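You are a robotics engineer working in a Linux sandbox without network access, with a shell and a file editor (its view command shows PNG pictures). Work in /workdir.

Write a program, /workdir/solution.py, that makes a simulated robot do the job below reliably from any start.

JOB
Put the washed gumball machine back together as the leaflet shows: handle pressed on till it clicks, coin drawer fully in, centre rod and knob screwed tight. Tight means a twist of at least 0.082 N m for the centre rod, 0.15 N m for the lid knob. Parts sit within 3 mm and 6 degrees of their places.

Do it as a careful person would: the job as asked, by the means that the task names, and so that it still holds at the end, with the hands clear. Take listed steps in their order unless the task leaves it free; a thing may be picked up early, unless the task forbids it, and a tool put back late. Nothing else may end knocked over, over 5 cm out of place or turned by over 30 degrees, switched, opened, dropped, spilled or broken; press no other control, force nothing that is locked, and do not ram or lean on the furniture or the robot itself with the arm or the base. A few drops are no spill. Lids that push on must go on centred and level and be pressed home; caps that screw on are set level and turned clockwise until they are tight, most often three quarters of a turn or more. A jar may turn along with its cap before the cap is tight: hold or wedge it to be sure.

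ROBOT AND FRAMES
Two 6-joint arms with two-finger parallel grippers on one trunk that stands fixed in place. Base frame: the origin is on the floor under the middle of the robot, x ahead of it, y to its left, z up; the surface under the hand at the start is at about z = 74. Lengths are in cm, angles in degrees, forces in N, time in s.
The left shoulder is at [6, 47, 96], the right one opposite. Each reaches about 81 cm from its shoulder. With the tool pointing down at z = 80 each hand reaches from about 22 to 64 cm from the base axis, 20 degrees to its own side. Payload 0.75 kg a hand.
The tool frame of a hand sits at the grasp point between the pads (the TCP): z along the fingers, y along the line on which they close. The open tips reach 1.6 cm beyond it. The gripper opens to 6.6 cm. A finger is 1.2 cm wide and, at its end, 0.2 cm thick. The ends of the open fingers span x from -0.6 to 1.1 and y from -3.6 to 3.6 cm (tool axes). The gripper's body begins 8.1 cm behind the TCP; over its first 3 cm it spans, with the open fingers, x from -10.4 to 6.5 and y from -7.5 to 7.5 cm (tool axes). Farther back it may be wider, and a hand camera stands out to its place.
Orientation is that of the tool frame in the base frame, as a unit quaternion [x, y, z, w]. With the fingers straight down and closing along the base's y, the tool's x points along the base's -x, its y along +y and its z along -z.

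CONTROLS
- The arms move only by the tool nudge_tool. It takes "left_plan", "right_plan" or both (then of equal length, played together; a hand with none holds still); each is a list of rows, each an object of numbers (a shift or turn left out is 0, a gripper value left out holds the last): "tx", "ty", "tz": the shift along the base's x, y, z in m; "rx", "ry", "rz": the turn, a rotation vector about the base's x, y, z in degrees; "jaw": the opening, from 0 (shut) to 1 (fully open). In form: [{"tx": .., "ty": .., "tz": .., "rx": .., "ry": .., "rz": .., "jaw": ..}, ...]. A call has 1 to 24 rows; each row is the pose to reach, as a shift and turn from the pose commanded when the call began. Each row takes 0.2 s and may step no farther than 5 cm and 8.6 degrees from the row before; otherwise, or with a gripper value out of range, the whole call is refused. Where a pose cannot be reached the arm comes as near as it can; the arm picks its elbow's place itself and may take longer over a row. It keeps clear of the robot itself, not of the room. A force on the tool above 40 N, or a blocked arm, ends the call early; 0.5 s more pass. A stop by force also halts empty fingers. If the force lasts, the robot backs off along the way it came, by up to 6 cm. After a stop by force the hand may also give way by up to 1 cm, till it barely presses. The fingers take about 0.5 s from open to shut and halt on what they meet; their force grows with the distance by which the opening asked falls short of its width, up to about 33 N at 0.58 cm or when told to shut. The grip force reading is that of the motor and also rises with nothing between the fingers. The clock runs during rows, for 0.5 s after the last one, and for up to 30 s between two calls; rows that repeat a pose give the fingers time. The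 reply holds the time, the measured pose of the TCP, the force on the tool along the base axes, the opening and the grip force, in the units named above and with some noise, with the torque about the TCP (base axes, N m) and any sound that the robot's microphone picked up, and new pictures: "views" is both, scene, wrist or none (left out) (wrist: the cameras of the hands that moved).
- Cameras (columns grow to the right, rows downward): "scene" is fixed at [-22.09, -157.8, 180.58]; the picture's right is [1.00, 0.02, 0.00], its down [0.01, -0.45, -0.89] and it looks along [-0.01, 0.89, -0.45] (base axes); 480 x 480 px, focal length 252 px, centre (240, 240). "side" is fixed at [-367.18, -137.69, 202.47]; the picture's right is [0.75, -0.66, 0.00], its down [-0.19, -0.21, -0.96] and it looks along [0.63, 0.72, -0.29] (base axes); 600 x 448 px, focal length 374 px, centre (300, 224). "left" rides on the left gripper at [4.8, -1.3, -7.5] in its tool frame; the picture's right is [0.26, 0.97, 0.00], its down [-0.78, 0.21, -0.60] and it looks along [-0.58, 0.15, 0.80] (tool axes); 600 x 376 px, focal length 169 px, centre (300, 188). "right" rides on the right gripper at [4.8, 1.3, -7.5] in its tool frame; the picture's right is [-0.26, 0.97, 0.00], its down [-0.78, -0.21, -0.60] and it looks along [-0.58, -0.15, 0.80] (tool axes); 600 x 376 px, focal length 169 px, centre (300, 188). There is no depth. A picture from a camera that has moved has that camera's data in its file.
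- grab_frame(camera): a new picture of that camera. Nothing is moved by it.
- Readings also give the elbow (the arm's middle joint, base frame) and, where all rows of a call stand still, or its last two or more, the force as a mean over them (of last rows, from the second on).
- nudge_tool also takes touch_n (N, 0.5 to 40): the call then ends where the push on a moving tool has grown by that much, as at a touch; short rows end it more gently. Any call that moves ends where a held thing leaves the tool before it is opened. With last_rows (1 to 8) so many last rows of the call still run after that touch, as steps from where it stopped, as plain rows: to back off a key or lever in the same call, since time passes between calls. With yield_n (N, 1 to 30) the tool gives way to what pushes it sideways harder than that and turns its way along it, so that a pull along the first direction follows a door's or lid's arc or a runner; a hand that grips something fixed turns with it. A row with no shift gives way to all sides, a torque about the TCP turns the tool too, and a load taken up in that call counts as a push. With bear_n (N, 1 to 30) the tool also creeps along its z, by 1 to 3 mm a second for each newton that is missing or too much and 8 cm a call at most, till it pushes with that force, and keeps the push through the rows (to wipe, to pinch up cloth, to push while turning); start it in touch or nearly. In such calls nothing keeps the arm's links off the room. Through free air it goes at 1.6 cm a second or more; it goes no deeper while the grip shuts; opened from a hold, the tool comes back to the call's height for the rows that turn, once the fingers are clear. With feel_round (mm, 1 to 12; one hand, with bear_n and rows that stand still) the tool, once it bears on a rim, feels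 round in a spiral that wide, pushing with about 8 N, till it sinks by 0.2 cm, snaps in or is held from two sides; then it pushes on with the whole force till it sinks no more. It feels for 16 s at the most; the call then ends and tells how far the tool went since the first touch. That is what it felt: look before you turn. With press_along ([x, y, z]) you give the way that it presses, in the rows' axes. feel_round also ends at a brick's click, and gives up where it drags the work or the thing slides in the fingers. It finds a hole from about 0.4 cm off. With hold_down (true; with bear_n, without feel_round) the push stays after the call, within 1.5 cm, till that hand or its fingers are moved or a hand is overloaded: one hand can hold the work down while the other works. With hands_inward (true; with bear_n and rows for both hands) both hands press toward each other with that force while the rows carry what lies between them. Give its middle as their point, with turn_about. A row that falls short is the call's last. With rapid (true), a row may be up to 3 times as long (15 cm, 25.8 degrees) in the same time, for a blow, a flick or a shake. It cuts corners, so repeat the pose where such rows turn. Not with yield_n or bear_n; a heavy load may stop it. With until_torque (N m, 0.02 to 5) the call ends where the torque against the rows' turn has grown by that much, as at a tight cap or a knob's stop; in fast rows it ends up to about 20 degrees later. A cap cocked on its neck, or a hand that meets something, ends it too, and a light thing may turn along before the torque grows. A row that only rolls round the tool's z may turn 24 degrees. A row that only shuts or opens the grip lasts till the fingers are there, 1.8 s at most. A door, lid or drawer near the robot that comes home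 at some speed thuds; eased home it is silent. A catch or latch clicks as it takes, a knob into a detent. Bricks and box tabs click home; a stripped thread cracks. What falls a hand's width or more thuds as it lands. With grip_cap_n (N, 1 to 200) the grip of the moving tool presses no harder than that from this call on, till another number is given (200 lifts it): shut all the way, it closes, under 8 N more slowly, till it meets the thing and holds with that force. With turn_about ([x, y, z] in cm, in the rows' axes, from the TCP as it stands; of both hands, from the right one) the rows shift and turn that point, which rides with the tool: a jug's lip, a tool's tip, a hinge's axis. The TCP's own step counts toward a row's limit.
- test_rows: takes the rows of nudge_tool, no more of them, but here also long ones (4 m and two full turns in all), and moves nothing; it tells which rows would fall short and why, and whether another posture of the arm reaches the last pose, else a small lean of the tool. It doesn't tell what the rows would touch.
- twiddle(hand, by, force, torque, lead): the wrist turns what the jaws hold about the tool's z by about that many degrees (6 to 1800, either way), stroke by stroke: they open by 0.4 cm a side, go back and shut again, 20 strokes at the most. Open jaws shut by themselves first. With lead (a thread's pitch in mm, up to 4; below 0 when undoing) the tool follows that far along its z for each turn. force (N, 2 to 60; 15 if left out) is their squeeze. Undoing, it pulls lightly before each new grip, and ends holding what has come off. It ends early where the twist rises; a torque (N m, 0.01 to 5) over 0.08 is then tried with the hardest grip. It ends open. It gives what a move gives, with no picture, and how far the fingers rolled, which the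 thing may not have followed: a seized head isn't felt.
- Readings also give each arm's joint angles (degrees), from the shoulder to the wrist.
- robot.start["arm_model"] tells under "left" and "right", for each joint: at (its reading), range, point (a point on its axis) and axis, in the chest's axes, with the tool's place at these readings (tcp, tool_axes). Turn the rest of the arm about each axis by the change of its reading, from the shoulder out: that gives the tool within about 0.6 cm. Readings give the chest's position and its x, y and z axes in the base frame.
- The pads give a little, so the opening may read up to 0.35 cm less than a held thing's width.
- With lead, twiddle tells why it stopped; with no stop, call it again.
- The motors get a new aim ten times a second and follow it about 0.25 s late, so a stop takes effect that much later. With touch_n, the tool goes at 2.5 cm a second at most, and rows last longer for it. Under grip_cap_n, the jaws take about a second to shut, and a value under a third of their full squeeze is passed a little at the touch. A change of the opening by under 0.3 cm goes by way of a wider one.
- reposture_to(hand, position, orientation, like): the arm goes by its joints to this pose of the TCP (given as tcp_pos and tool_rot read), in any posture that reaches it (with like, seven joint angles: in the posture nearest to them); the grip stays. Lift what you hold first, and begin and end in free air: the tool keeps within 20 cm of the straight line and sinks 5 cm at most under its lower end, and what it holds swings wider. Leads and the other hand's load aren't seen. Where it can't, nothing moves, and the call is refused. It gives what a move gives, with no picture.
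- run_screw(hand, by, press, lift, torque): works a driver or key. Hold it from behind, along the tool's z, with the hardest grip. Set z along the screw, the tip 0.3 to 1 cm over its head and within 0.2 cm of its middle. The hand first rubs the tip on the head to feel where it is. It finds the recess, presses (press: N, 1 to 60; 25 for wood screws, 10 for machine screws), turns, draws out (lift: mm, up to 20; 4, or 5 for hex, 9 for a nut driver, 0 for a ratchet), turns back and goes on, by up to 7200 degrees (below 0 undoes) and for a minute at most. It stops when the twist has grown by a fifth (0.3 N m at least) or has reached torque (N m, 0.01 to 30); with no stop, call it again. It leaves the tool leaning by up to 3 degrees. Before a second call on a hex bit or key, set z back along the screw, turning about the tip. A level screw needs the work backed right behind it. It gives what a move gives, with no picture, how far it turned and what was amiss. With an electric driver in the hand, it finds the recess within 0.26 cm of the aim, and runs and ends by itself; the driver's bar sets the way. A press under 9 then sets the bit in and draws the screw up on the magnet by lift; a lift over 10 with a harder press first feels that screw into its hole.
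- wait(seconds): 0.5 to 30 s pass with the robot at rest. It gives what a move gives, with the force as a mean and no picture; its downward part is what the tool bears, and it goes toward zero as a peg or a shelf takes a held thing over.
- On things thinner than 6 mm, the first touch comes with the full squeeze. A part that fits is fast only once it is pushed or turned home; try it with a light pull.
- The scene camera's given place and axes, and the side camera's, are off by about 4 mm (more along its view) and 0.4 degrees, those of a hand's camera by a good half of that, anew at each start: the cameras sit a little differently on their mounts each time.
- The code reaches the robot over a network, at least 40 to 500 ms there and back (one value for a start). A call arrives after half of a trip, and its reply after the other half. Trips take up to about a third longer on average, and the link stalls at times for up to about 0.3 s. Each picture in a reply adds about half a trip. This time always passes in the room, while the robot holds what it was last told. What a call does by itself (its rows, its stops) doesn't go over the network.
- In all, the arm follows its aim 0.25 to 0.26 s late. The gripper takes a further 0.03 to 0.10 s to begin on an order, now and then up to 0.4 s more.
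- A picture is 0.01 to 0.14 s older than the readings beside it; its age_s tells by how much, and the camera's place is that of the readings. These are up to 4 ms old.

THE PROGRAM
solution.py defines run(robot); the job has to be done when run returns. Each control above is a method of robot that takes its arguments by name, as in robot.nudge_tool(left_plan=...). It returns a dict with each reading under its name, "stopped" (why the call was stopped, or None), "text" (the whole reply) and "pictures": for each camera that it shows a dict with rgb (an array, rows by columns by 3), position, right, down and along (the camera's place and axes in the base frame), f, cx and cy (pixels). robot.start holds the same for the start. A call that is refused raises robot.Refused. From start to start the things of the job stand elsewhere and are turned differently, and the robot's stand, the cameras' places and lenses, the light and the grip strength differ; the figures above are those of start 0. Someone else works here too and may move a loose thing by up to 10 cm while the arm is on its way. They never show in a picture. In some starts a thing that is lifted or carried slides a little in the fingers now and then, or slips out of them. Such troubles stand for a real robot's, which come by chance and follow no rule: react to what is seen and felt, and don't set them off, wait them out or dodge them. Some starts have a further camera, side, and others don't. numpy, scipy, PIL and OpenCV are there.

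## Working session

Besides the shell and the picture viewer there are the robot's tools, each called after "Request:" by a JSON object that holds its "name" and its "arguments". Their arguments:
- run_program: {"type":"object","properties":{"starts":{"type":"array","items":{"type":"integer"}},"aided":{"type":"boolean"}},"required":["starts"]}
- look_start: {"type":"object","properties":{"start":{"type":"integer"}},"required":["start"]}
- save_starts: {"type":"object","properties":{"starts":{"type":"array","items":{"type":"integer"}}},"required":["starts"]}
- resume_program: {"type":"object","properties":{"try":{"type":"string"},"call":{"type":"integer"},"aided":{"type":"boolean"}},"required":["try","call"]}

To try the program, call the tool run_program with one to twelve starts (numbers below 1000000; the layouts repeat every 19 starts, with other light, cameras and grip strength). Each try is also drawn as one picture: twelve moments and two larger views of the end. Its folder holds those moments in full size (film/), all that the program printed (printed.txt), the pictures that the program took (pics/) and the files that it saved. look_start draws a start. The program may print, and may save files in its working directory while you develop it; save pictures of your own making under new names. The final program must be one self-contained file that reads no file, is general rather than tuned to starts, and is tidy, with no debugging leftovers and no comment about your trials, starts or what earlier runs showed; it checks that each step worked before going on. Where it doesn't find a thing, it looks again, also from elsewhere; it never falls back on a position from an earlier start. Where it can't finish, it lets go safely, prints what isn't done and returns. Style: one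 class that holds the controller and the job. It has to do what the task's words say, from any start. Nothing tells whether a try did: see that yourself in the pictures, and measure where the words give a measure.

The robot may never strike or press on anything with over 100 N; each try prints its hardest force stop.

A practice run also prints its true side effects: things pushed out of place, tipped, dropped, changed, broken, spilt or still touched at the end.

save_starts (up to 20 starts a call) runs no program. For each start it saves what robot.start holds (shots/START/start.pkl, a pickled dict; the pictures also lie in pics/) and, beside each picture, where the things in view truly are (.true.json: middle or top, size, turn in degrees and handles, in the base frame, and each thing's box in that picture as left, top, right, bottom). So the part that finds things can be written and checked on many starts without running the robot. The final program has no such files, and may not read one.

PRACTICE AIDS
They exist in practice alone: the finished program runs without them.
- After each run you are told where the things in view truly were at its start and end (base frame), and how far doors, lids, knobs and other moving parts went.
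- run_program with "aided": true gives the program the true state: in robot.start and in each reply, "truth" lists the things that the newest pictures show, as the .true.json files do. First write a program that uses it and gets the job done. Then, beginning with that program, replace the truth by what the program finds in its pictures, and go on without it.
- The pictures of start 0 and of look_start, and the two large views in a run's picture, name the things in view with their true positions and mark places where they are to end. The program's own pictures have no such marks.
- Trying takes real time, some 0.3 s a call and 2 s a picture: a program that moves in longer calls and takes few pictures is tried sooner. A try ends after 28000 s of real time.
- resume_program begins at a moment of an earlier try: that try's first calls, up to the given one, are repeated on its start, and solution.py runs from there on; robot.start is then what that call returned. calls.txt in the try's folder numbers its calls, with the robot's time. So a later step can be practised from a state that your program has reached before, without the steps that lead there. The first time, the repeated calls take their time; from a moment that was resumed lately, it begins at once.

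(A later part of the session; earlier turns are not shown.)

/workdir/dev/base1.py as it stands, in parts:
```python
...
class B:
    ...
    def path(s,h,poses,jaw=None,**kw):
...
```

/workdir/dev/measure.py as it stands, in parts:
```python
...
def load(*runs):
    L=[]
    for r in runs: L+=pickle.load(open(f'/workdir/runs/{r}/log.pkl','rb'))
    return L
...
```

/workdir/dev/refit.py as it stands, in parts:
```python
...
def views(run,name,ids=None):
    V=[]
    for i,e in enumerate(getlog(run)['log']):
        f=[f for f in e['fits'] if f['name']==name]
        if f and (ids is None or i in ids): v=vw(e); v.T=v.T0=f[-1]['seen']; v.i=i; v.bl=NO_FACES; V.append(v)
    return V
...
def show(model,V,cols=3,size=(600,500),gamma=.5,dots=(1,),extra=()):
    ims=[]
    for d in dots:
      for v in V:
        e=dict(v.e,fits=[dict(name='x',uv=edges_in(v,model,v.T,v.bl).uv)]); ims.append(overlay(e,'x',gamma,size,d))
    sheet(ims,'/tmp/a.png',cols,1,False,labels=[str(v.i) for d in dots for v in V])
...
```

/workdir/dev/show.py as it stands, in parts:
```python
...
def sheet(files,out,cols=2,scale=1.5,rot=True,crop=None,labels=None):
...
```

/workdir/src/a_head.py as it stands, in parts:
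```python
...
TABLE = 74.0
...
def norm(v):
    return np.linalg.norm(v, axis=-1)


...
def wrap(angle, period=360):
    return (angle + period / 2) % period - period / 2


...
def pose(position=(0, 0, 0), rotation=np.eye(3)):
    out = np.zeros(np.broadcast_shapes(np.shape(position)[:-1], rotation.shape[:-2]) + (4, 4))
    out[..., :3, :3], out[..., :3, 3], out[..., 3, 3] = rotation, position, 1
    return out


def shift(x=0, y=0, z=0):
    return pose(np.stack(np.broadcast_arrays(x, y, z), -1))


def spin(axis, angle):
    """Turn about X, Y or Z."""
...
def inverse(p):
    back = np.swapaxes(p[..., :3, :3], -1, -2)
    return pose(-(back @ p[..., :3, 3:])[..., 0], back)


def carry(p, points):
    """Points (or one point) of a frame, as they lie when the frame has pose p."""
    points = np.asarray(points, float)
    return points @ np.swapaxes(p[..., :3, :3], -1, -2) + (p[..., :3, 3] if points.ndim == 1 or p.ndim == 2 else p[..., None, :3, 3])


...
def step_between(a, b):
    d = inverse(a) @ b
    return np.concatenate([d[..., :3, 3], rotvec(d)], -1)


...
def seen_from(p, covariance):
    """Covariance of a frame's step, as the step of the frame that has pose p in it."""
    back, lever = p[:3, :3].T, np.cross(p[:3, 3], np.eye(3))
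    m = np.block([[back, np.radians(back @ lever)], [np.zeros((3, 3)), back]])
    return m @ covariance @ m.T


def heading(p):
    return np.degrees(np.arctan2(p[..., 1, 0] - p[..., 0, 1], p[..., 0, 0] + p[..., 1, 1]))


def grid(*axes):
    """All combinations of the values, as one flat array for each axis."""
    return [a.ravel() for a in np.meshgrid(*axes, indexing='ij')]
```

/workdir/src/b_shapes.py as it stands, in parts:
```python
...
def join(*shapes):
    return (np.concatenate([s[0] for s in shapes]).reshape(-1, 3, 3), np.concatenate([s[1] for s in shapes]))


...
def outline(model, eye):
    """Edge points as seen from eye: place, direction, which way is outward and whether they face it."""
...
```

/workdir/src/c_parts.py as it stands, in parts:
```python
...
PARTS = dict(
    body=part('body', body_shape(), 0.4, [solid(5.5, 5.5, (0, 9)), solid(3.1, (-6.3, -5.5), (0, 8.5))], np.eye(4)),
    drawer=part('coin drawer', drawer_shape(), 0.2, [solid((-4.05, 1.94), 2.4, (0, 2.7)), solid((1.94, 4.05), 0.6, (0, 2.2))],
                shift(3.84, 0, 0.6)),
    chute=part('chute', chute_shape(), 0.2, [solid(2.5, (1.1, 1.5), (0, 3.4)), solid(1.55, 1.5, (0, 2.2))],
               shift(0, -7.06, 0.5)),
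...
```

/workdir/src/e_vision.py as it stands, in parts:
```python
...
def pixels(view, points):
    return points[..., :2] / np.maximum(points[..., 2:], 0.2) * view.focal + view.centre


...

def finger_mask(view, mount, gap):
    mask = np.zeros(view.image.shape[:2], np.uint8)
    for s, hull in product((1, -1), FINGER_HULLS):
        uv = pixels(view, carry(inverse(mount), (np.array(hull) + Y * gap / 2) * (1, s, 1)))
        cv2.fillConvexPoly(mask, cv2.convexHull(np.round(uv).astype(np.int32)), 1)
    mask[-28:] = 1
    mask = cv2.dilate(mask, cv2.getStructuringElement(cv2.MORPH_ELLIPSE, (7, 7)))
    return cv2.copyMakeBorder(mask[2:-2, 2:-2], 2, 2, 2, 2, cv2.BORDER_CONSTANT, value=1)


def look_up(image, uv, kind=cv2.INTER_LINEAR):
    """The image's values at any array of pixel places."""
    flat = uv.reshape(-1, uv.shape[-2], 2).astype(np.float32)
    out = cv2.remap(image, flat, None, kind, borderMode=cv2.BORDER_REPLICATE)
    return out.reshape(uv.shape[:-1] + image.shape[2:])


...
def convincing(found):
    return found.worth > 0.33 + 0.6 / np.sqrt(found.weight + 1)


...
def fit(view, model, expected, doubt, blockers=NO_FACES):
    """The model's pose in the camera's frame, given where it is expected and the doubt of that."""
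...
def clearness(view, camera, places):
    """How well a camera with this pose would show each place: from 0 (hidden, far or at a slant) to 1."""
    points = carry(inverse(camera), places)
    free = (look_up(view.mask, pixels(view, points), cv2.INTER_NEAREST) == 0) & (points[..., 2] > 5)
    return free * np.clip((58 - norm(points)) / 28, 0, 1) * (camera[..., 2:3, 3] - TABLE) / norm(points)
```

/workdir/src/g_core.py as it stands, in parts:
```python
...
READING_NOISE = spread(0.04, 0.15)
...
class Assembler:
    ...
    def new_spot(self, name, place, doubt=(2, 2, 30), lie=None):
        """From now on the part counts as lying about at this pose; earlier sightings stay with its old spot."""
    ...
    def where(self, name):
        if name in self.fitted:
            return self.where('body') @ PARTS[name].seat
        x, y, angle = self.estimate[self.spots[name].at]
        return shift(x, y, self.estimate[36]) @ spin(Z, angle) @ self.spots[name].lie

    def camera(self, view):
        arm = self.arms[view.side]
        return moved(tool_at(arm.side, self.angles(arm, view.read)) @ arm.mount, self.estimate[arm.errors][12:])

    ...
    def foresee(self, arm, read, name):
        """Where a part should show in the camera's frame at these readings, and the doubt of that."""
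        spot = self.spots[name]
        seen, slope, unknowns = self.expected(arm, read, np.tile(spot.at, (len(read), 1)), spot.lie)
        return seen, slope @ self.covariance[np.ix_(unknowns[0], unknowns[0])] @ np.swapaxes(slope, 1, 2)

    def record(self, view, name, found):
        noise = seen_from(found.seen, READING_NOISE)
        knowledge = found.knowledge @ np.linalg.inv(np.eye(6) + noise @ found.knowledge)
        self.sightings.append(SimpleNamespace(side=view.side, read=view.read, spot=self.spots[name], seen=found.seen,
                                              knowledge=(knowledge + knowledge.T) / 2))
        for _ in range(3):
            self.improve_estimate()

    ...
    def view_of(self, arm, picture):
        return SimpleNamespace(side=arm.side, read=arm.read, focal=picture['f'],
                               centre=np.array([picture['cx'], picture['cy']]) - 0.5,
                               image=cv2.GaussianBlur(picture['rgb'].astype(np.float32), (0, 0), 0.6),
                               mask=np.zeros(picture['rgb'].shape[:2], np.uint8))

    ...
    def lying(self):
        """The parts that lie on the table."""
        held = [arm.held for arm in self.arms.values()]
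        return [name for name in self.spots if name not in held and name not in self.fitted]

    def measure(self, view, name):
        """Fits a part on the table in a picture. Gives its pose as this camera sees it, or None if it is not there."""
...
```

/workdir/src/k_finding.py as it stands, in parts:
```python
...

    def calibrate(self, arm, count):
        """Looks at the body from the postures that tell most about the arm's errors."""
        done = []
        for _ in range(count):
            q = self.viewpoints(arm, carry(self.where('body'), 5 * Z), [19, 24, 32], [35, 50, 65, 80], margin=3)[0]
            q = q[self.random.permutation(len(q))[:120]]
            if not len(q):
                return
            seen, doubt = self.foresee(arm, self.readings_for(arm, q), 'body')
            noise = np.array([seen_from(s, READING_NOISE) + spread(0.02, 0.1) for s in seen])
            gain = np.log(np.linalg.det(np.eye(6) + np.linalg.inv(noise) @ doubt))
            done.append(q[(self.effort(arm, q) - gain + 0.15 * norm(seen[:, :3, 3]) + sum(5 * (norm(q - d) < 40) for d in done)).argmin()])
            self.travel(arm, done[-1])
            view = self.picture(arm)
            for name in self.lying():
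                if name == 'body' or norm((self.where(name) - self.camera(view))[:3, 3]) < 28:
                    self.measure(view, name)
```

Request:
{"name": "run_program", "arguments": {"starts": [29,30,31,32,33,34,35,36,37], "aided": true}}

```text
start 29: the program ran to its end; ended at 71 s after 30 calls; force stops 0; side effects: none; picture: runs/027_start29/film.png
truly, at the start (base frame, cm): gumball machine body middle [39.9, -12.9, 78.5], turned -1.0 degrees; coin drawer middle [57.6, -1.3, 75.3], turned 68.0 degrees; gumball chute middle [40.8, 26.2, 75.7], turned 79.0 degrees; coin plate middle [37.2, -30.7, 74.8], turned 47.0 degrees; dispensing wheel middle [30.4, 15.1, 75.0], turned 22.0 degrees; baffle plate middle [52.7, -32.5, 74.7], turned -36.0 degrees; globe ring middle [64.5, 38.9, 74.8], turned 112.0 degrees; gumball globe middle [54.1, 20.5, 79.0], turned -44.0 degrees; globe lid middle [37.2, 40.0, 75.1], turned -18.0 degrees; turning handle middle [26.8, 5.2, 75.2], turned -157.0 degrees; centre rod middle [53.1, -20.0, 81.9], turned -81.0 degrees; lid knob middle [48.3, -1.9, 74.9], turned -130.0 degrees; rod rest middle [53.1, -20.0, 75.5], turned -81.0 degrees
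truly, at the end (base frame, cm): gumball machine body middle [39.9, -12.9, 78.5], turned -1.0 degrees; coin drawer middle [57.6, -1.3, 75.3], turned 68.0 degrees; gumball chute middle [40.8, 26.2, 75.7], turned 79.0 degrees; coin plate middle [37.2, -30.7, 74.8], turned 47.0 degrees; dispensing wheel middle [30.4, 15.1, 75.0], turned 22.0 degrees; baffle plate middle [52.7, -32.5, 74.7], turned -36.0 degrees; globe ring middle [64.5, 38.9, 74.8], turned 112.0 degrees; gumball globe middle [54.1, 20.5, 79.0], turned -44.0 degrees; globe lid middle [37.2, 40.0, 75.1], turned -18.0 degrees; turning handle middle [26.8, 5.2, 75.2], turned -157.0 degrees; centre rod middle [53.1, -20.0, 81.9], turned -81.0 degrees; leaflet middle [80.8, 1.6, 87.3], turned -84.0 degrees; rod rest middle [53.1, -20.0, 75.5], turned -81.0 degrees

start 30: the program ran to its end; ended at 76 s after 32 calls; force stops 0; side effects: none; picture: runs/027_start30/film.png
truly, at the start (base frame, cm): gumball machine body middle [43.6, -10.3, 78.5], turned -146.0 degrees; coin drawer middle [64.4, -5.8, 75.3], turned 158.0 degrees; gumball chute middle [31.4, 8.8, 75.7], turned 72.0 degrees; coin plate middle [36.2, -30.3, 74.8], turned -11.0 degrees; dispensing wheel middle [48.2, 22.3, 75.0], turned 91.0 degrees; baffle plate middle [51.6, -32.0, 74.7], turned -150.0 degrees; globe ring middle [67.8, 43.6, 74.8], turned 154.0 degrees; gumball globe middle [63.6, 10.2, 79.0], turned 24.0 degrees; globe lid middle [37.2, 39.4, 75.1], turned 166.0 degrees; turning handle middle [37.8, 3.9, 75.2], turned -99.0 degrees; centre rod middle [58.0, -19.2, 81.9], turned -85.0 degrees; lid knob middle [70.0, -23.9, 74.9], turned -84.0 degrees; rod rest middle [58.0, -19.2, 75.5], turned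 -85.0 degrees
truly, at the end (base frame, cm): gumball machine body middle [43.6, -10.3, 78.5], turned -146.0 degrees; coin drawer middle [64.4, -5.8, 75.3], turned 158.0 degrees; gumball chute middle [31.4, 8.8, 75.7], turned 72.0 degrees; coin plate middle [36.2, -30.3, 74.8], turned -11.0 degrees; dispensing wheel middle [48.2, 22.3, 75.0], turned 91.0 degrees; baffle plate middle [51.6, -32.0, 74.7], turned -150.0 degrees; globe ring middle [67.8, 43.6, 74.8], turned 154.0 degrees; gumball globe middle [63.6, 10.2, 79.0], turned 24.0 degrees; globe lid middle [37.2, 39.4, 75.1], turned 166.0 degrees; turning handle middle [37.8, 3.9, 75.2], turned -99.0 degrees; centre rod middle [58.0, -19.2, 81.9], turned -85.0 degrees; lid knob middle [70.0, -23.9, 74.9], turned -84.0 degrees; leaflet middle [87.0, -3.1, 87.3], turned -80.0 degrees; rod rest middle [58.0, -19.2, 75.5], turned -85.0 degrees

start 31: the program ran to its end; ended at 85 s after 33 calls; force stops 0; side effects: none; picture: runs/027_start31/film.png
truly, at the start (base frame, cm): gumball machine body middle [63.7, -18.8, 78.5], turned 71.0 degrees; coin drawer middle [49.2, -54.8, 75.3], turned -15.0 degrees; gumball chute middle [45.8, -45.3, 75.7], turned 13.0 degrees; coin plate middle [45.2, -33.4, 74.8], turned 133.0 degrees; dispensing wheel middle [36.1, -1.0, 75.0], turned -7.0 degrees; baffle plate middle [64.5, -59.2, 74.7], turned 138.0 degrees; globe ring middle [58.7, 23.5, 74.8], turned -169.0 degrees; gumball globe middle [57.3, 4.5, 79.0], turned 20.0 degrees; globe lid middle [34.7, 16.3, 75.1], turned 161.0 degrees; turning handle middle [38.5, -34.3, 75.2], turned -61.0 degrees; centre rod middle [59.3, -34.2, 81.9], turned -69.0 degrees; lid knob middle [31.8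, -55.4, 74.9], turned -153.0 degrees
truly, at the end (base frame, cm): gumball machine body middle [63.7, -18.8, 78.5], turned 71.0 degrees; coin drawer middle [49.2, -54.8, 75.3], turned -15.0 degrees; gumball chute middle [45.8, -45.3, 75.7], turned 13.0 degrees; coin plate middle [45.2, -33.4, 74.8], turned 133.0 degrees; dispensing wheel middle [36.1, -1.0, 75.0], turned -7.0 degrees; baffle plate middle [64.5, -59.2, 74.7], turned 138.0 degrees; globe ring middle [58.7, 23.5, 74.8], turned -169.0 degrees; gumball globe middle [57.3, 4.5, 79.0], turned 20.0 degrees; globe lid middle [34.7, 16.3, 75.1], turned 161.0 degrees; turning handle middle [38.5, -34.3, 75.2], turned -61.0 degrees; centre rod middle [59.3, -34.2, 81.9], turned -69.0 degrees; lid knob middle [31.8, -55.4, 74.9], turned -153.0 degrees; folded teal t-shirt middle [42.1, 44.0, 77.1], turned -89.0 degrees; folded teal t-shirt middle [42.0, 43.2, 75.0], turned -91.0 degrees; yellow t-shirt middle [66.2, 43.7, 77.3]

start 32: the program ran to its end; ended at 71 s after 30 calls; force stops 0; side effects: none; picture: runs/027_start32/film.png
truly, at the start (base frame, cm): gumball machine body middle [46.5, -11.4, 78.5], turned -42.0 degrees; coin drawer middle [62.2, -24.6, 75.3], turned 6.0 degrees; gumball chute middle [66.1, -8.8, 75.7], turned -124.0 degrees; coin plate middle [37.8, -25.4, 74.8], turned 96.0 degrees; dispensing wheel middle [42.1, 6.1, 75.0], turned 112.0 degrees; baffle plate middle [73.5, -50.7, 74.7], turned 134.0 degrees; globe ring middle [63.8, 19.6, 74.8], turned 156.0 degrees; gumball globe middle [63.0, 3.0, 79.0], turned -90.0 degrees; globe lid middle [47.8, 23.6, 75.1], turned 36.0 degrees; turning handle middle [38.9, -46.3, 75.2], turned 29.0 degrees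; centre rod middle [53.7, -40.7, 81.9], turned -88.0 degrees; lid knob middle [63.6, -33.8, 74.9], turned 118.0 degrees; rod rest middle [53.7, -40.7, 75.5], turned -88.0 degrees
truly, at the end (base frame, cm): gumball machine body middle [46.5, -11.4, 78.5], turned -42.0 degrees; coin drawer middle [62.2, -24.6, 75.3], turned 6.0 degrees; gumball chute middle [66.1, -8.8, 75.7], turned -124.0 degrees; coin plate middle [37.8, -25.4, 74.8], turned 96.0 degrees; dispensing wheel middle [42.1, 6.1, 75.0], turned 112.0 degrees; baffle plate middle [73.5, -50.7, 74.7], turned 134.0 degrees; globe ring middle [63.8, 19.6, 74.8], turned 156.0 degrees; gumball globe middle [63.0, 3.0, 79.0], turned -90.0 degrees; globe lid middle [47.8, 23.6, 75.1], turned 36.0 degrees; turning handle middle [38.9, -46.3, 75.2], turned 29.0 degrees; centre rod middle [53.7, -40.7, 81.9], turned -88.0 degrees; lid knob middle [63.6, -33.8, 74.9], turned 118.0 degrees; folded teal t-shirt middle [47.1, 49.0, 77.1], turned -89.0 degrees; folded teal t-shirt middle [47.0, 48.2, 75.0], turned -91.0 degrees

start 33: the program ran to its end; ended at 74 s after 30 calls; force stops 0; side effects: none; picture: runs/027_start33/film.png
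truly, at the start (base frame, cm): gumball machine body middle [42.5, -9.7, 78.5], turned 106.0 degrees; coin drawer middle [58.6, -7.6, 75.3], turned 9.0 degrees; gumball chute middle [32.0, 11.4, 75.7], turned -22.0 degrees; coin plate middle [50.3, -26.5, 74.8], turned -160.0 degrees; dispensing wheel middle [50.0, 19.3, 75.0], turned 120.0 degrees; baffle plate middle [37.5, -33.3, 74.7], turned -61.0 degrees; globe ring middle [68.6, 44.0, 74.8], turned -102.0 degrees; gumball globe middle [68.1, 16.6, 79.0], turned -152.0 degrees; globe lid middle [41.6, 39.9, 75.1], turned -49.0 degrees; turning handle middle [55.6, -18.2, 75.2], turned -178.0 degrees; centre rod middle [64.8, -18.2, 81.9], turned -89.0 degrees; lid knob middle [30.8, -13.9, 74.9], turned -38.0 degrees
truly, at the end (base frame, cm): gumball machine body middle [42.5, -9.7, 78.5], turned 106.0 degrees; coin drawer middle [58.6, -7.6, 75.3], turned 9.0 degrees; gumball chute middle [32.0, 11.4, 75.7], turned -22.0 degrees; coin plate middle [50.3, -26.5, 74.8], turned -160.0 degrees; dispensing wheel middle [50.0, 19.3, 75.0], turned 120.0 degrees; baffle plate middle [37.5, -33.3, 74.7], turned -61.0 degrees; globe ring middle [68.6, 44.0, 74.8], turned -102.0 degrees; gumball globe middle [68.1, 16.6, 79.0], turned -152.0 degrees; globe lid middle [41.6, 39.9, 75.1], turned -49.0 degrees; turning handle middle [55.6, -18.2, 75.2], turned -178.0 degrees; centre rod middle [64.8, -18.2, 81.9], turned -89.0 degrees; lid knob middle [30.8, -13.9, 74.9], turned -38.0 degrees; rod rest middle [64.8, -18.2, 75.5], turned -89.0 degrees

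start 34: the program ran to its end; ended at 77 s after 31 calls; force stops 0; side effects: none; picture: runs/027_start34/film.png
truly, at the start (base frame, cm): gumball machine body middle [52.9, -18.4, 78.5], turned -155.0 degrees; coin drawer middle [30.1, -13.0, 75.3], turned -170.0 degrees; gumball chute middle [32.3, -2.3, 75.7], turned -51.0 degrees; coin plate middle [38.7, -31.1, 74.8], turned 74.0 degrees; dispensing wheel middle [44.1, 16.6, 75.0], turned -127.0 degrees; baffle plate middle [53.5, -45.5, 74.7], turned -38.0 degrees; globe ring middle [60.3, 18.7, 74.8], turned -107.0 degrees; gumball globe middle [51.4, -1.0, 79.0], turned 96.0 degrees; globe lid middle [33.5, 30.7, 75.1], turned -164.0 degrees; turning handle middle [32.2, -25.5, 75.2], turned 93.0 degrees; centre rod middle [56.2, -31.0, 81.9], turned -88.0 degrees; lid knob middle [34.5, -20.6, 74.9], turned -96.0 degrees; rod rest middle [56.2, -31.0, 75.5], turned -88.0 degrees
truly, at the end (base frame, cm): gumball machine body middle [52.9, -18.4, 78.5], turned -155.0 degrees; coin drawer middle [30.1, -13.0, 75.3], turned -170.0 degrees; gumball chute middle [32.3, -2.3, 75.7], turned -51.0 degrees; coin plate middle [38.7, -31.1, 74.8], turned 74.0 degrees; dispensing wheel middle [44.1, 16.6, 75.0], turned -127.0 degrees; baffle plate middle [53.5, -45.5, 74.7], turned -38.0 degrees; globe ring middle [60.3, 18.7, 74.8], turned -107.0 degrees; gumball globe middle [51.4, -1.0, 79.0], turned 96.0 degrees; globe lid middle [33.5, 30.7, 75.1], turned -164.0 degrees; turning handle middle [32.2, -25.5, 75.2], turned 93.0 degrees; centre rod middle [56.2, -31.0, 81.9], turned -88.0 degrees; lid knob middle [34.5, -20.6, 74.9], turned -96.0 degrees; yellow t-shirt middle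 [61.2, 53.8, 77.3]; folded teal t-shirt middle [37.1, 54.0, 77.1], turned -89.0 degrees; folded teal t-shirt middle [37.0, 53.2, 75.0], turned -91.0 degrees; leaflet middle [85.1, -1.0, 87.3], turned -104.0 degrees

start 35: the program ran to its end; ended at 71 s after 29 calls; force stops 0; side effects: none; picture: runs/027_start35/film.png
truly, at the start (base frame, cm): gumball machine body middle [33.0, 9.8, 78.5], turned -84.0 degrees; coin drawer middle [30.4, -12.0, 75.3], turned 14.0 degrees; gumball chute middle [39.8, -2.9, 75.7], turned -123.0 degrees; coin plate middle [43.8, -17.2, 74.8], turned 163.0 degrees; dispensing wheel middle [49.7, 10.9, 75.0], turned -177.0 degrees; baffle plate middle [48.9, -38.3, 74.7], turned -88.0 degrees; globe ring middle [51.0, 40.5, 74.8], turned -109.0 degrees; gumball globe middle [64.4, 9.8, 79.0], turned -171.0 degrees; globe lid middle [49.8, 26.4, 75.1], turned 174.0 degrees; turning handle middle [39.0, -10.5, 75.2], turned 52.0 degrees; centre rod middle [43.3, -25.8, 81.9], turned -95.0 degrees; lid knob middle [35.8, -33.3, 74.9], turned 73.0 degrees; rod rest middle [43.3, -25.8, 75.5], turned -95.0 degrees
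truly, at the end (base frame, cm): gumball machine body middle [33.0, 9.8, 78.5], turned -84.0 degrees; coin drawer middle [30.4, -12.0, 75.3], turned 14.0 degrees; gumball chute middle [39.8, -2.9, 75.7], turned -123.0 degrees; coin plate middle [43.8, -17.2, 74.8], turned 163.0 degrees; dispensing wheel middle [49.7, 10.9, 75.0], turned -177.0 degrees; baffle plate middle [48.9, -38.3, 74.7], turned -88.0 degrees; globe ring middle [51.0, 40.5, 74.8], turned -109.0 degrees; gumball globe middle [64.4, 9.8, 79.0], turned -171.0 degrees; globe lid middle [49.8, 26.4, 75.1], turned 174.0 degrees; turning handle middle [39.0, -10.5, 75.2], turned 52.0 degrees; centre rod middle [43.3, -25.8, 81.9], turned -95.0 degrees; lid knob middle [35.8, -33.3, 74.9], turned 73.0 degrees; folded teal t-shirt middle [37.1, 64.0, 77.1], turned -89.0 degrees; folded teal t-shirt middle [37.0, 63.2, 75.0], turned -91.0 degrees

start 36: the program ran to its end; ended at 68 s after 30 calls; force stops 0; side effects: none; picture: runs/027_start36/film.png
truly, at the start (base frame, cm): gumball machine body middle [67.2, -11.8, 78.5], turned 47.0 degrees; coin drawer middle [61.9, -47.8, 75.3], turned 180.0 degrees; gumball chute middle [52.5, -19.6, 75.7], turned 118.0 degrees; coin plate middle [34.3, -26.5, 74.8], turned -156.0 degrees; dispensing wheel middle [46.8, 5.7, 75.0], turned 75.0 degrees; baffle plate middle [48.0, -34.2, 74.7], turned 24.0 degrees; globe ring middle [54.1, 28.2, 74.8], turned 111.0 degrees; gumball globe middle [61.9, 8.9, 79.0], turned -103.0 degrees; globe lid middle [35.8, 22.0, 75.1], turned -46.0 degrees; turning handle middle [45.9, -18.3, 75.2], turned 36.0 degrees; centre rod middle [61.2, -35.0, 81.9], turned -72.0 degrees; lid knob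 middle [32.9, -4.6, 74.9], turned 26.0 degrees; rod rest middle [61.2, -35.0, 75.5], turned -72.0 degrees
truly, at the end (base frame, cm): gumball machine body middle [67.2, -11.8, 78.5], turned 47.0 degrees; coin drawer middle [61.9, -47.8, 75.3], turned 180.0 degrees; gumball chute middle [52.5, -19.6, 75.7], turned 118.0 degrees; coin plate middle [34.3, -26.5, 74.8], turned -156.0 degrees; dispensing wheel middle [46.8, 5.7, 75.0], turned 75.0 degrees; baffle plate middle [48.0, -34.2, 74.7], turned 24.0 degrees; globe ring middle [54.1, 28.2, 74.8], turned 111.0 degrees; gumball globe middle [61.9, 8.9, 79.0], turned -103.0 degrees; globe lid middle [35.8, 22.0, 75.1], turned -46.0 degrees; turning handle middle [45.9, -18.3, 75.2], turned 36.0 degrees; centre rod middle [61.2, -35.0, 81.9], turned -72.0 degrees; lid knob middle [32.9, -4.6, 74.9], turned 26.0 degrees

start 37: the program ran to its end; ended at 68 s after 30 calls; force stops 0; side effects: none; picture: runs/027_start37/film.png
truly, at the start (base frame, cm): gumball machine body middle [63.0, -9.7, 78.5], turned 97.0 degrees; coin drawer middle [49.4, -14.4, 75.3], turned -62.0 degrees; gumball chute middle [65.8, 35.5, 75.7], turned 163.0 degrees; coin plate middle [40.8, -18.8, 74.8], turned -93.0 degrees; dispensing wheel middle [39.3, 12.2, 75.0], turned -115.0 degrees; baffle plate middle [61.5, -40.8, 74.7], turned -27.0 degrees; globe ring middle [50.6, 37.8, 74.8], turned -37.0 degrees; gumball globe middle [60.3, 12.3, 79.0], turned -17.0 degrees; globe lid middle [34.3, 32.3, 75.1], turned -179.0 degrees; turning handle middle [37.0, -36.6, 75.2], turned 102.0 degrees; centre rod middle [52.8, -26.8, 81.9], turned -114.0 degrees; lid knob middle [47.1, 0.6, 74.9], turned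 131.0 degrees; rod rest middle [52.8, -26.8, 75.5], turned -114.0 degrees
truly, at the end (base frame, cm): gumball machine body middle [63.0, -9.7, 78.5], turned 97.0 degrees; coin drawer middle [49.4, -14.4, 75.3], turned -62.0 degrees; gumball chute middle [65.8, 35.5, 75.7], turned 163.0 degrees; coin plate middle [40.8, -18.8, 74.8], turned -93.0 degrees; dispensing wheel middle [39.3, 12.2, 75.0], turned -115.0 degrees; baffle plate middle [61.5, -40.8, 74.7], turned -27.0 degrees; globe ring middle [50.6, 37.8, 74.8], turned -37.0 degrees; gumball globe middle [60.3, 12.3, 79.0], turned -17.0 degrees; globe lid middle [34.3, 32.3, 75.1], turned -179.0 degrees; turning handle middle [37.0, -36.6, 75.2], turned 102.0 degrees; centre rod middle [52.8, -26.8, 81.9], turned -114.0 degrees; lid knob middle [47.1, 0.6, 74.9], turned 131.0 degrees; leaflet middle [87.5, -0.6, 87.3], turned -81.0 degrees
```

```bash
cd /workdir; export OMP_NUM_THREADS=1; cat > dev/off.py <<'E'
# offline stand-in: the program's state with the logged survey pictures
import sys,time,pickle,glob
exec(compile(''.join(open(f).read() for f in sorted(glob.glob('/workdir/src/[a-y]_*.py'))),'all','exec'))
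sys.path.insert(0,'/workdir/dev'); from show import sheet
np.set_printoptions(precision=2, suppress=True, linewidth=220)
NAMES={'gumball machine body':'body','coin drawer':'drawer','gumball chute':'chute','coin plate':'plate','turning handle':'handle','dispensing wheel':'wheel','baffle plate':'baffle','centre rod':'rod','globe ring':'ring','gumball globe':'globe','globe lid':'lid','lid knob':'knob','rod rest':'rest','leaflet':'leaflet'}
def true_pose(t):
    n=NAMES.get(t['name'],t['name'])
    return pose((t['centre'][0],t['centre'][1],t['foot_top_z'][0]))@spin(Z,t['yaw'])@shift(0,.4*(n=='body'))
class Off(Assembler):
    def find_mount(s,arm,p): pass
def offline(n,count=12,run='02[67]'):
    D=pickle.load(open(glob.glob(f'/workdir/runs/{run}_start{n}/log.pkl')[0],'rb'))
    me=Off(SimpleNamespace(start=pickle.load(open('/workdir/shots/0/start.pkl','rb')))); T={}
    for side,arm in me.arms.items(): arm.mount=D['state']['arms'][side].mount
    for e in D['log'][:count]:
        arm=me.arms[e['side']]; arm.read=e['read']; arm.gap=e['gap']
        v=me.view_of(arm,dict(f=e['f'],cx=e['centre'][0]+.5,cy=e['centre'][1]+.5,rgb=cv2.imdecode(e['rgb'],1)))
        v.mask=finger_mask(v,arm.mount,arm.gap); me.views.append(v); T.update(e['truth'])
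    return me,T
E
cat > /tmp/o.py <<'E'
exec(open('/workdir/dev/off.py').read())
ims=[];lab=[];C={}
x,y=np.meshgrid(np.arange(95,12,-.4),np.arange(75,-75,-.4),indexing='ij'); P=np.stack([x,y,0*x+74],-1)
for n in range(19,38):
    me,T=offline(n)
    for k,t in T.items():
        if k in PARTS: me.new_spot(k,true_pose(t),(.1,.1,1),lie=shift(z=.9*(k=='rod')))
    for k in('body','wheel','lid','baffle','rest'):
        for v in me.views:
            if k in me.spots and clearness(v,me.camera(v),me.where(k)[None,:3,3])[0]>.2: me.measure(v,k)
    S=0;W=0
    for v in me.views:
        c=me.camera(v); uv=pixels(v,carry(inverse(c),P)); w=clearness(v,c,P.reshape(-1,3)).reshape(x.shape)**3 if 0 else (look_up(v.mask,uv,0)==0)*(carry(inverse(c),P)[...,2]>5)*(30/norm(P-c[:3,3]))**8
        S=S+look_up(v.image,uv)*w[...,None]; W=W+w
    ims.append((S/(W[...,None]+1e-9)).astype('u1')); lab.append(str(n))
    pickle.dump((me.estimate[:37],),open(f'/tmp/cal{n}.pkl','wb'))
sheet(ims,'/tmp/a.png',4,1,False,labels=lab)
E
time python /tmp/o.py
```

```text
real	0m38.745s
user	0m34.193s
sys	0m0.864s
```

View /tmp/a.png

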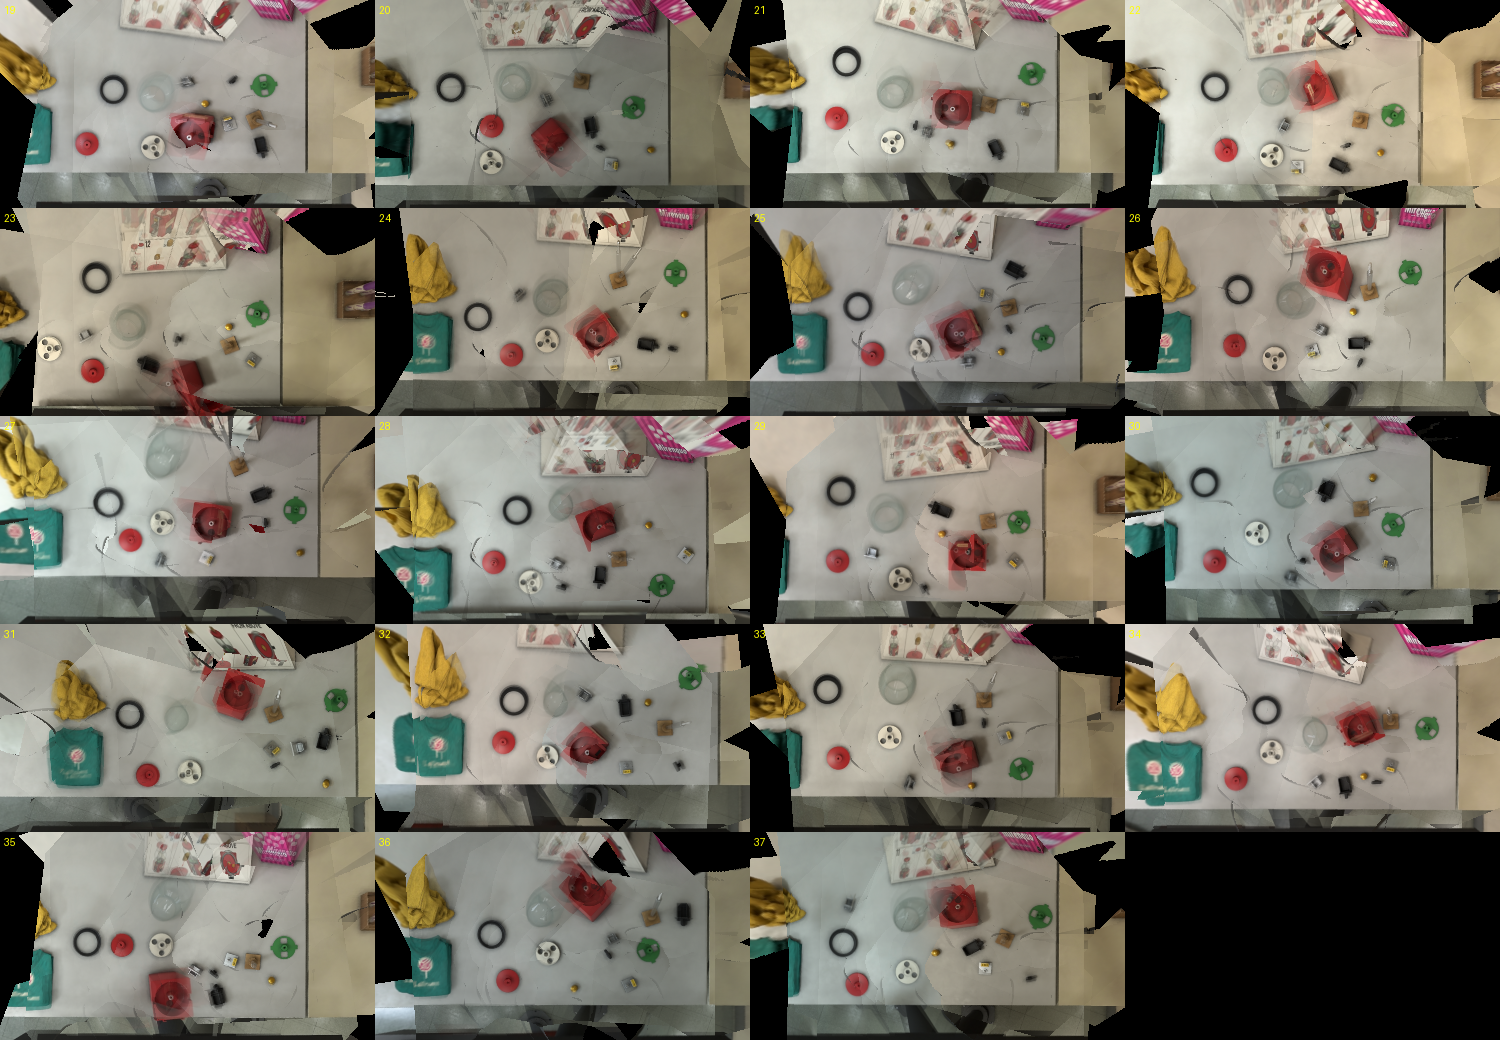

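```bash
cd /workdir; export OMP_NUM_THREADS=1; cat > /tmp/c.py <<'E'
exec(open('/workdir/dev/off.py').read())
C={k:[] for k in list(PARTS)+['table']}; S=[]
x,y=grid(np.arange(34,66,1.),np.arange(-40,40,1.)); P=np.c_[x,y,0*x+74]
for n in range(19,38):
    me,T=offline(n); me.estimate[:37]=pickle.load(open(f'/tmp/cal{n}.pkl','rb'))[0]
    for v in me.views:
        c=me.camera(v); w=clearness(v,c,P)>0
        if w.sum()<200: continue
        im=np.log(v.image+8); px=look_up(im,pixels(v,carry(inverse(c),P[w]))); tab=np.median(px,0)
        f=lambda p:np.c_[(p-tab).mean(1),(p-tab)[:,0]-(p-tab)[:,1],(p-tab)[:,2]-(p-tab)[:,1]]
        C['table'].append(np.percentile(f(px),[20,50,80],axis=0))
        for k,t in T.items():
            if k in PARTS and k!='globe' and clearness(v,c,true_pose(t)[None,:3,3])[0]>.4:
                m=np.zeros(v.mask.shape,'u1')
                for tri in pixels(v,carry(inverse(c)@true_pose(t),PARTS[k].model['faces'])): cv2.fillConvexPoly(m,np.round(tri).astype('i4'),1)
                m=cv2.erode(m,np.ones((3,3)))*(v.mask==0)
                if m.sum()>20: C[k].append(np.percentile(f(im[m>0]),[20,50,80],axis=0))
            if k=='globe' and clearness(v,c,true_pose(t)[None,:3,3])[0]>.4:
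                q=carry(inverse(c)@true_pose(t),np.random.default_rng(0).uniform(-3,3,(200,3))+(0,0,5)); C[k].append(np.percentile(f(look_up(im,pixels(v,q))),[20,50,80],axis=0))
    if n in (19,27,33): 
        for v in (me.views[2],me.views[8]):
            im=v.image.astype('u1').copy(); im[cv2.morphologyEx(v.mask,cv2.MORPH_GRADIENT,np.ones((2,2)))>0]=(255,255,0); S.append(im)
for k,c in C.items():
    c=np.array(c); print('%-7s n%3d'%(k,len(c)),'L',np.median(c[:,:,0],0),'sd',c[:,1,0].std().round(2),' a',np.median(c[:,:,1],0),c[:,1,1].std().round(2),' b',np.median(c[:,:,2],0),c[:,1,2].std().round(2))
sheet(S[:4],'/tmp/a.png',2,1,False)
E
time python /tmp/c.py
```

```text
body    n 55 L [-1.35 -0.92 -0.57] sd 0.18  a [0.61 0.91 1.13] 0.16  b [0.01 0.04 0.07] 0.02
drawer  n 41 L [-1.87 -1.4  -1.11] sd 0.18  a [-0.03 -0.01  0.01] 0.02  b [-0.02  0.02  0.04] 0.01
chute   n 54 L [-0.77 -0.47 -0.23] sd 0.2  a [-0.03 -0.02 -0.01] 0.02  b [0.   0.02 0.03] 0.02
plate   n 47 L [-0.46 -0.23 -0.14] sd 0.28  a [-0.03 -0.02  0.03] 0.03  b [-0.13  0.01  0.03] 0.04
handle  n 49 L [-1.33 -1.07 -0.86] sd 0.17  a [-0.02 -0.01  0.  ] 0.02  b [-0.02  0.01  0.02] 0.02
wheel   n 46 L [-0.29  0.14  0.21] sd 0.09  a [0.01 0.01 0.02] 0.02  b [-0.04 -0.04 -0.03] 0.01
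baffle  n 41 L [-0.8  -0.74 -0.56] sd 0.09  a [-0.64 -0.6  -0.28] 0.05  b [-0.54 -0.52 -0.26] 0.05
rod     n 44 L [-0.44 -0.33 -0.22] sd 0.1  a [-0.01  0.01  0.05] 0.04  b [-0.06 -0.01  0.01] 0.05
ring    n 41 L [-1.49 -1.32 -1.  ] sd 0.13  a [-0.03 -0.02 -0.  ] 0.01  b [0.01 0.02 0.04] 0.01
globe   n 54 L [-0.13 -0.08 -0.05] sd 0.15  a [-0.04 -0.03 -0.01] 0.02  b [-0.02 -0.01 -0.  ] 0.01
lid     n 38 L [-0.86 -0.69 -0.43] sd 0.14  a [0.66 0.96 1.14] 0.16  b [0.04 0.06 0.07] 0.01
knob    n 46 L [-0.88 -0.71 -0.31] sd 0.18  a [0.17 0.24 0.29] 0.12  b [-1.11 -0.9  -0.6 ] 0.18
rest    n 45 L [-0.67 -0.53 -0.4 ] sd 0.06  a [0.16 0.2  0.23] 0.02  b [-0.37 -0.33 -0.24] 0.03
table   n185 L [-0.18 -0.    0.08] sd 0.0  a [-0.01 -0.    0.01] 0.01  b [-0.01  0.    0.01] 0.0
real	0m6.207s
user	0m5.401s
sys	0m0.715s
```

View /tmp/a.png

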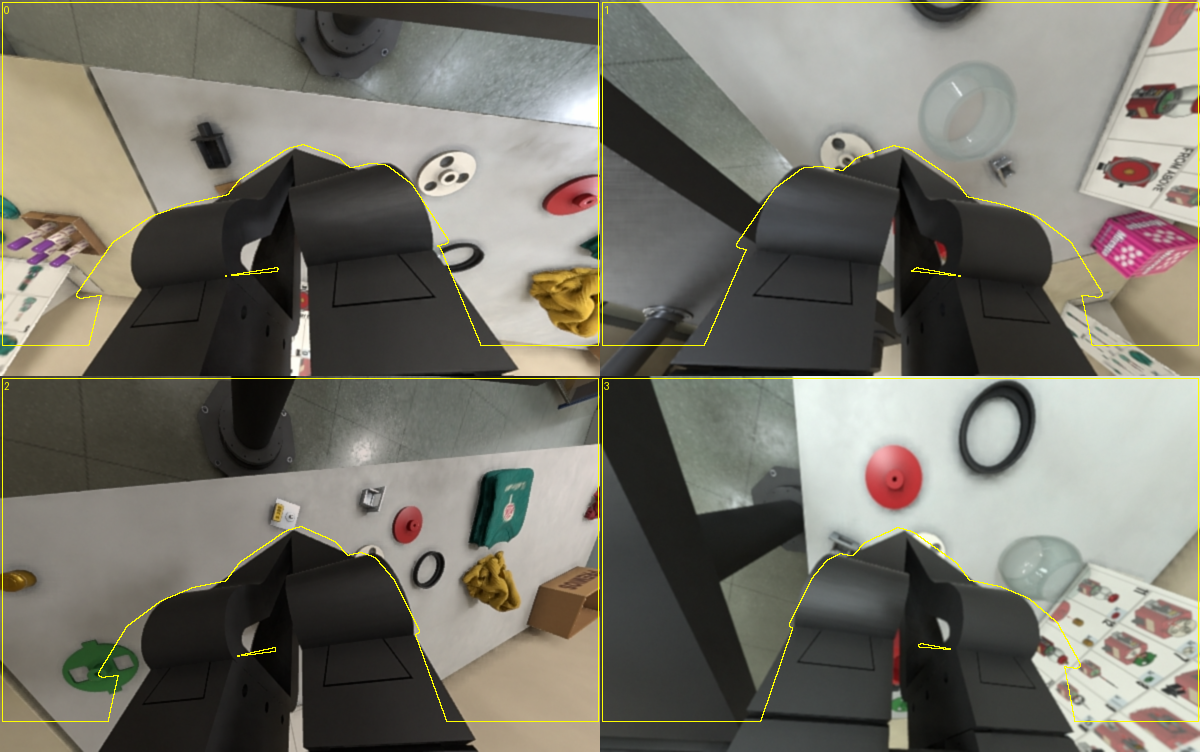

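```bash
cd /workdir; export OMP_NUM_THREADS=1; python - <<'E'
import sys; sys.path.insert(0,'/workdir/dev'); from sub import *
sub('src/e_vision.py',"""    mask = cv2.dilate(mask, cv2.getStructuringElement(cv2.MORPH_ELLIPSE, (7, 7)))
""","""    mask = cv2.erode(cv2.dilate(mask, round_kernel(8)), round_kernel(5))
""")
sub('src/e_vision.py',"def finger_mask(","""def round_kernel(radius):
    return cv2.getStructuringElement(cv2.MORPH_ELLIPSE, (2 * radius + 1,) * 2)


def finger_mask(""")
open('src/e_vision.py','a').write('''

# ---------------------------------------------------------------- the table from above
# Maps have one value for each cell of the table. A tint is a colour's brightness, redness and blueness beside the table's.

CELL = 0.5
CELLS = np.stack(np.meshgrid(np.arange(10, 92, CELL), np.arange(-76, 76, CELL), [TABLE], indexing='ij'), -1)[:, :, 0]


def look(tint, tolerance, height, radius, hole=0.0):
    """How a part looks from above: a disc of this tint at this height."""
    return SimpleNamespace(tint=np.array(tint), tolerance=np.array(tolerance), height=height, radius=radius, hole=hole)


RED, BLACK, CHROME = ((-0.85, 0.95, 0.05), (0.9, 0.5, 0.15)), ((-1.6, 0, 0), (0.7, 0.15, 0.15)), ((-0.7, 0, 0), (0.45, 0.1, 0.1))
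LOOKS = dict(body=look(*RED, 6, 6.5), lid=look(*RED, 1, 4.5), baffle=look((-0.75, -0.6, -0.5), (0.6, 0.3, 0.25), 0.3, 4.6),
             ring=look(*BLACK, 1, 5.6, 4), wheel=look((0.17, 0.012, -0.04), (0.15, 0.04, 0.022), 1, 4.6),
             rest=look((-0.55, 0.2, -0.33), (0.4, 0.08, 0.1), 0.7, 3.2), drawer=look(*BLACK, 1.5, 3),
             globe=look((-0.1, -0.045, -0.012), (0.3, 0.025, 0.03), 4.5, 6), knob=look((-0.6, 0.25, -0.9), (0.8, 0.25, 0.45), 1, 1.3),
             handle=look((-1.3, 0, 0), (0.65, 0.15, 0.15), 1.6, 1.3), plate=look((-0.5, 0.15, -0.8), (0.8, 0.25, 0.6), 1.6, 1.2),
             chute=look(*CHROME, 1.2, 2.2))


def tints(view, camera):
    """The picture's tints; the table's own colour is taken from where the table shows, and its brightness locally."""
    colours = np.log(view.image + 8)
    tint = np.dstack([colours.mean(2), colours[..., 0] - colours[..., 1], colours[..., 2] - colours[..., 1]])
    middle = CELLS[(np.abs(CELLS[..., 0] - 52) < 20) & (np.abs(CELLS[..., 1] - 5) < 52)][::3]
    samples = look_up(tint, pixels(view, carry(inverse(camera), middle)))[clearness(view, camera, middle) > 0]
    if len(samples) < 50:
        return np.full_like(tint, 9)
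    typical = samples[::len(samples) // 50 or 1]
    alike = (np.abs(samples - typical[:, None]) < (0.3, 0.02, 0.02)).all(-1)
    tint -= np.median(samples[alike[alike.sum(1).argmax()]], 0)
    table = ((np.abs(tint) < (0.45, 0.025, 0.025)).all(-1) & (view.mask == 0)).astype(np.float32)
    tint[..., 0] -= cv2.blur(tint[..., 0] * table, (91, 91)) / (cv2.blur(table, (91, 91)) + 0.02)
    return tint


def disc_mean(values, radius, hole=0.0):
    offsets = norm(np.stack(np.meshgrid(*[np.arange(-24, 25) * CELL] * 2), -1))
    kernel = np.clip((radius - offsets) / CELL + 0.5, 0, 1) * (offsets >= hole)
    return cv2.filter2D(values, -1, kernel / kernel.sum())


def silhouette(view, model, seen):
    mask = np.zeros(view.mask.shape, np.uint8)
    points = carry(seen, outline(model, inverse(seen)[:3, 3])[0])
    if points[:, 2].min() > 2:
        cv2.fillConvexPoly(mask, cv2.convexHull(np.round(pixels(view, points)).astype(np.int32)), 1)
    return cv2.dilate(mask, round_kernel(3))
''')
sub('src/k_finding.py',"    def calibrate(",'''    def from_above(self, view, height=0.0, without=None):
        """Maps of a picture's tints at a height above the table, and of their weight, which is zero where known parts show."""
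        camera = self.camera(view)
        if not hasattr(view, 'tints'):
            view.tints = tints(view, camera)
        cells = CELLS + Z * (height + self.estimate[36] - TABLE)
        uv = pixels(view, carry(inverse(camera), cells))
        covered = np.zeros_like(view.mask)
        for name in self.lying() + self.fitted:
            if name not in (without, 'globe', 'ring', *self.lost):
                covered |= silhouette(view, PARTS[name].model, inverse(camera) @ self.where(name))
        weight = clearness(view, camera, cells.reshape(-1, 3)).reshape(cells.shape[:2]) ** 2
        return look_up(view.tints, uv), weight * (look_up(covered, uv, cv2.INTER_NEAREST) == 0)

    def likely_places(self, name, within):
        """The places in a map at which the pictures look most like the part, with their likeness."""
        kind, match, other, seen = LOOKS[name], 0, 0, 0.03
        for view in self.views:
            tint, weight = self.from_above(view, kind.height, name)
            match += weight * np.exp(-0.5 * norm((tint - kind.tint) / kind.tolerance) ** 4)
            other += weight * (norm(tint / (0.6, 0.12, 0.12)) > 1)
            seen += weight
        match, other = match / seen, np.maximum(match, other) / seen
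        likeness = disc_mean(match, kind.radius, kind.hole) - disc_mean(other, PARTS[name].reach + 3, PARTS[name].reach + 0.8)
        peaks = within & (likeness > 0.02) & (likeness >= cv2.dilate(likeness, round_kernel(6)))
        best = np.argsort(-likeness[peaks])[:4]
        return list(zip(CELLS[peaks][best], likeness[peaks][best]))

    def examine(self, name, place):
        """Fits the part near a place in the clearest pictures, turned every way. Gives the best turn and its fits."""
        part, doubt = PARTS[name], (0.3 if name == 'rod' else 1.2 if name in ('body', 'globe', 'plate') else 0.7)
        self.new_spot(name, pose(place), (doubt, doubt, 9), shift(z=0.9 * (name == 'rod')))
        near = place + np.outer([1, -1, 0, 0], X * part.reach) / 2 + np.outer([0, 0, 1, -1], Y * part.reach) / 2 + Z
        clear = np.array([clearness(view, self.camera(view), near).mean() for view in self.views])
        options = [SimpleNamespace(angle=a, fits=[], evidence=0) for a in np.arange(0, part.period or 1, 30)]
        for view in [self.views[k] for k in np.argsort(-clear)[:3] if clear[k] > 0.25 * clear.max()]:
            (seen,), (unsure,) = self.foresee(self.arms[view.side], view.read[None], name)
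            blockers = self.blockers(view, name)
            for option in options:
                turned = spin(Z, option.angle)
                found = fit(view, part.model, seen @ turned, seen_from(turned, unsure + seen_from(seen, READING_NOISE)), blockers)
                if found.worth > -0.5:
                    option.angle += heading(inverse(seen @ turned) @ found.seen) / (len(option.fits) + 1)
                    option.evidence += found.evidence
                    option.fits.append((view, found))
            ranked, options = sorted(options, key=lambda option: -option.evidence), []
            for option in ranked:
                if len(options) < 5 and all(abs(wrap(option.angle - o.angle, part.period or 360)) > 12 for o in options):
                    options.append(option)
        best = options[0]
        best.worth = np.average([0] + [f.worth for _, f in best.fits], weights=[8] + [f.weight for _, f in best.fits])
        best.place, best.options = pose(place) @ spin(Z, best.angle), options
        return best

    def identify(self, name, within):
        """Looks for a part in the pictures at hand, and gives it a spot if it is there."""
        old, results = self.spots.get(name), []
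        for place, likeness in self.likely_places(name, within) if name != 'rod' else [(self.where('rest')[:3, 3], 1)]:
            if not results or 0.8 + 0.5 * likeness > max(result.score for result in results):
                results.append(self.examine(name, place))
                results[-1].score = results[-1].worth + 0.5 * likeness
        best = max(results, key=lambda result: result.score, default=None)
        self.results = results
        if best is None or best.worth < 0.33:
            self.spots.pop(name, None)
            if old:
                self.spots[name] = old
            return False
        self.new_spot(name, best.place @ self.spots[name].lie, (2, 2, 12))
        self.lost.discard(name)
        for view, found in best.fits:
            if convincing(found):
                self.record(view, name, found)
        return True

    def calibrate(''')
E
cat > dev/t_find.py <<'E'
exec(open('/workdir/dev/off.py').read())
for n in eval(sys.argv[1]):
    me,T=offline(n); t0=time.time(); out=[]
    for k in list(LOOKS)+['rod']:
        ok=(k!='rod' or 'rest' in me.spots) and me.identify(k,CELLS[...,0]>0)
        if k not in T: out.append('%s:(not in view)%s'%(k,ok)); continue
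        d=step_between(true_pose(T[k]),me.where(k)) if ok else np.full(6,99); a=abs(wrap(d[5],PARTS[k].period)) if PARTS[k].period else 0
        R=sorted(me.results,key=lambda r:-r.score); b=R[0] if R else None
        tight=b and len(b.options)>1 and b.options[1].evidence>.85*b.evidence
        if norm(d[:2])>4 or (a>12 and k!='rod') or b.worth<.45 or (len(R)>1 and R[1].score>b.score-.15) or (tight and k!='rod'):
            out.append('%s%s:d%.1f a%.0f %s%s'%('!!'*bool(norm(d[:2])>4 or (a>12 and k!='rod')),k,norm(d[:2]),a,'/'.join('%.2f,%.2f'%(r.worth,r.score) for r in R[:2]),' ev%.0f>%.0f'%(b.evidence,b.options[1].evidence) if tight else ''))
    print(n,'%.0fs'%(time.time()-t0),' | '.join(out),flush=True)
E
(python dev/t_find.py 'range(19,28)' > /tmp/f1 2>&1 & python dev/t_find.py 'range(28,38)' > /tmp/f2 2>&1; wait); cat /tmp/f1 /tmp/f2
```

```text
Traceback (most recent call last):
  File "/workdir/dev/t_find.py", line 5, in <module>
    ok=(k!='rod' or 'rest' in me.spots) and me.identify(k,CELLS[...,0]>0)
                                            ~~~~~~~~~~~^^^^^^^^^^^^^^^^^^
  File "all", line 1992, in identify
  File "all", line 1953, in likely_places
  File "all", line 1946, in from_above
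  File "all", line 707, in clearness
  File "all", line 577, in look_up
cv2.error: OpenCV(4.12.0) /io/opencv/modules/imgproc/src/imgwarp.cpp:1713: error: (-215:Assertion failed) dst.cols < SHRT_MAX && dst.rows < SHRT_MAX && src.cols < SHRT_MAX && src.rows < SHRT_MAX in function 'remap'

Traceback (most recent call last):
  File "/workdir/dev/t_find.py", line 5, in <module>
    ok=(k!='rod' or 'rest' in me.spots) and me.identify(k,CELLS[...,0]>0)
                                            ~~~~~~~~~~~^^^^^^^^^^^^^^^^^^
  File "all", line 1992, in identify
  File "all", line 1953, in likely_places
  File "all", line 1946, in from_above
  File "all", line 707, in clearness
  File "all", line 577, in look_up
cv2.error: OpenCV(4.12.0) /io/opencv/modules/imgproc/src/imgwarp.cpp:1713: error: (-215:Assertion failed) dst.cols < SHRT_MAX && dst.rows < SHRT_MAX && src.cols < SHRT_MAX && src.rows < SHRT_MAX in function 'remap'
```

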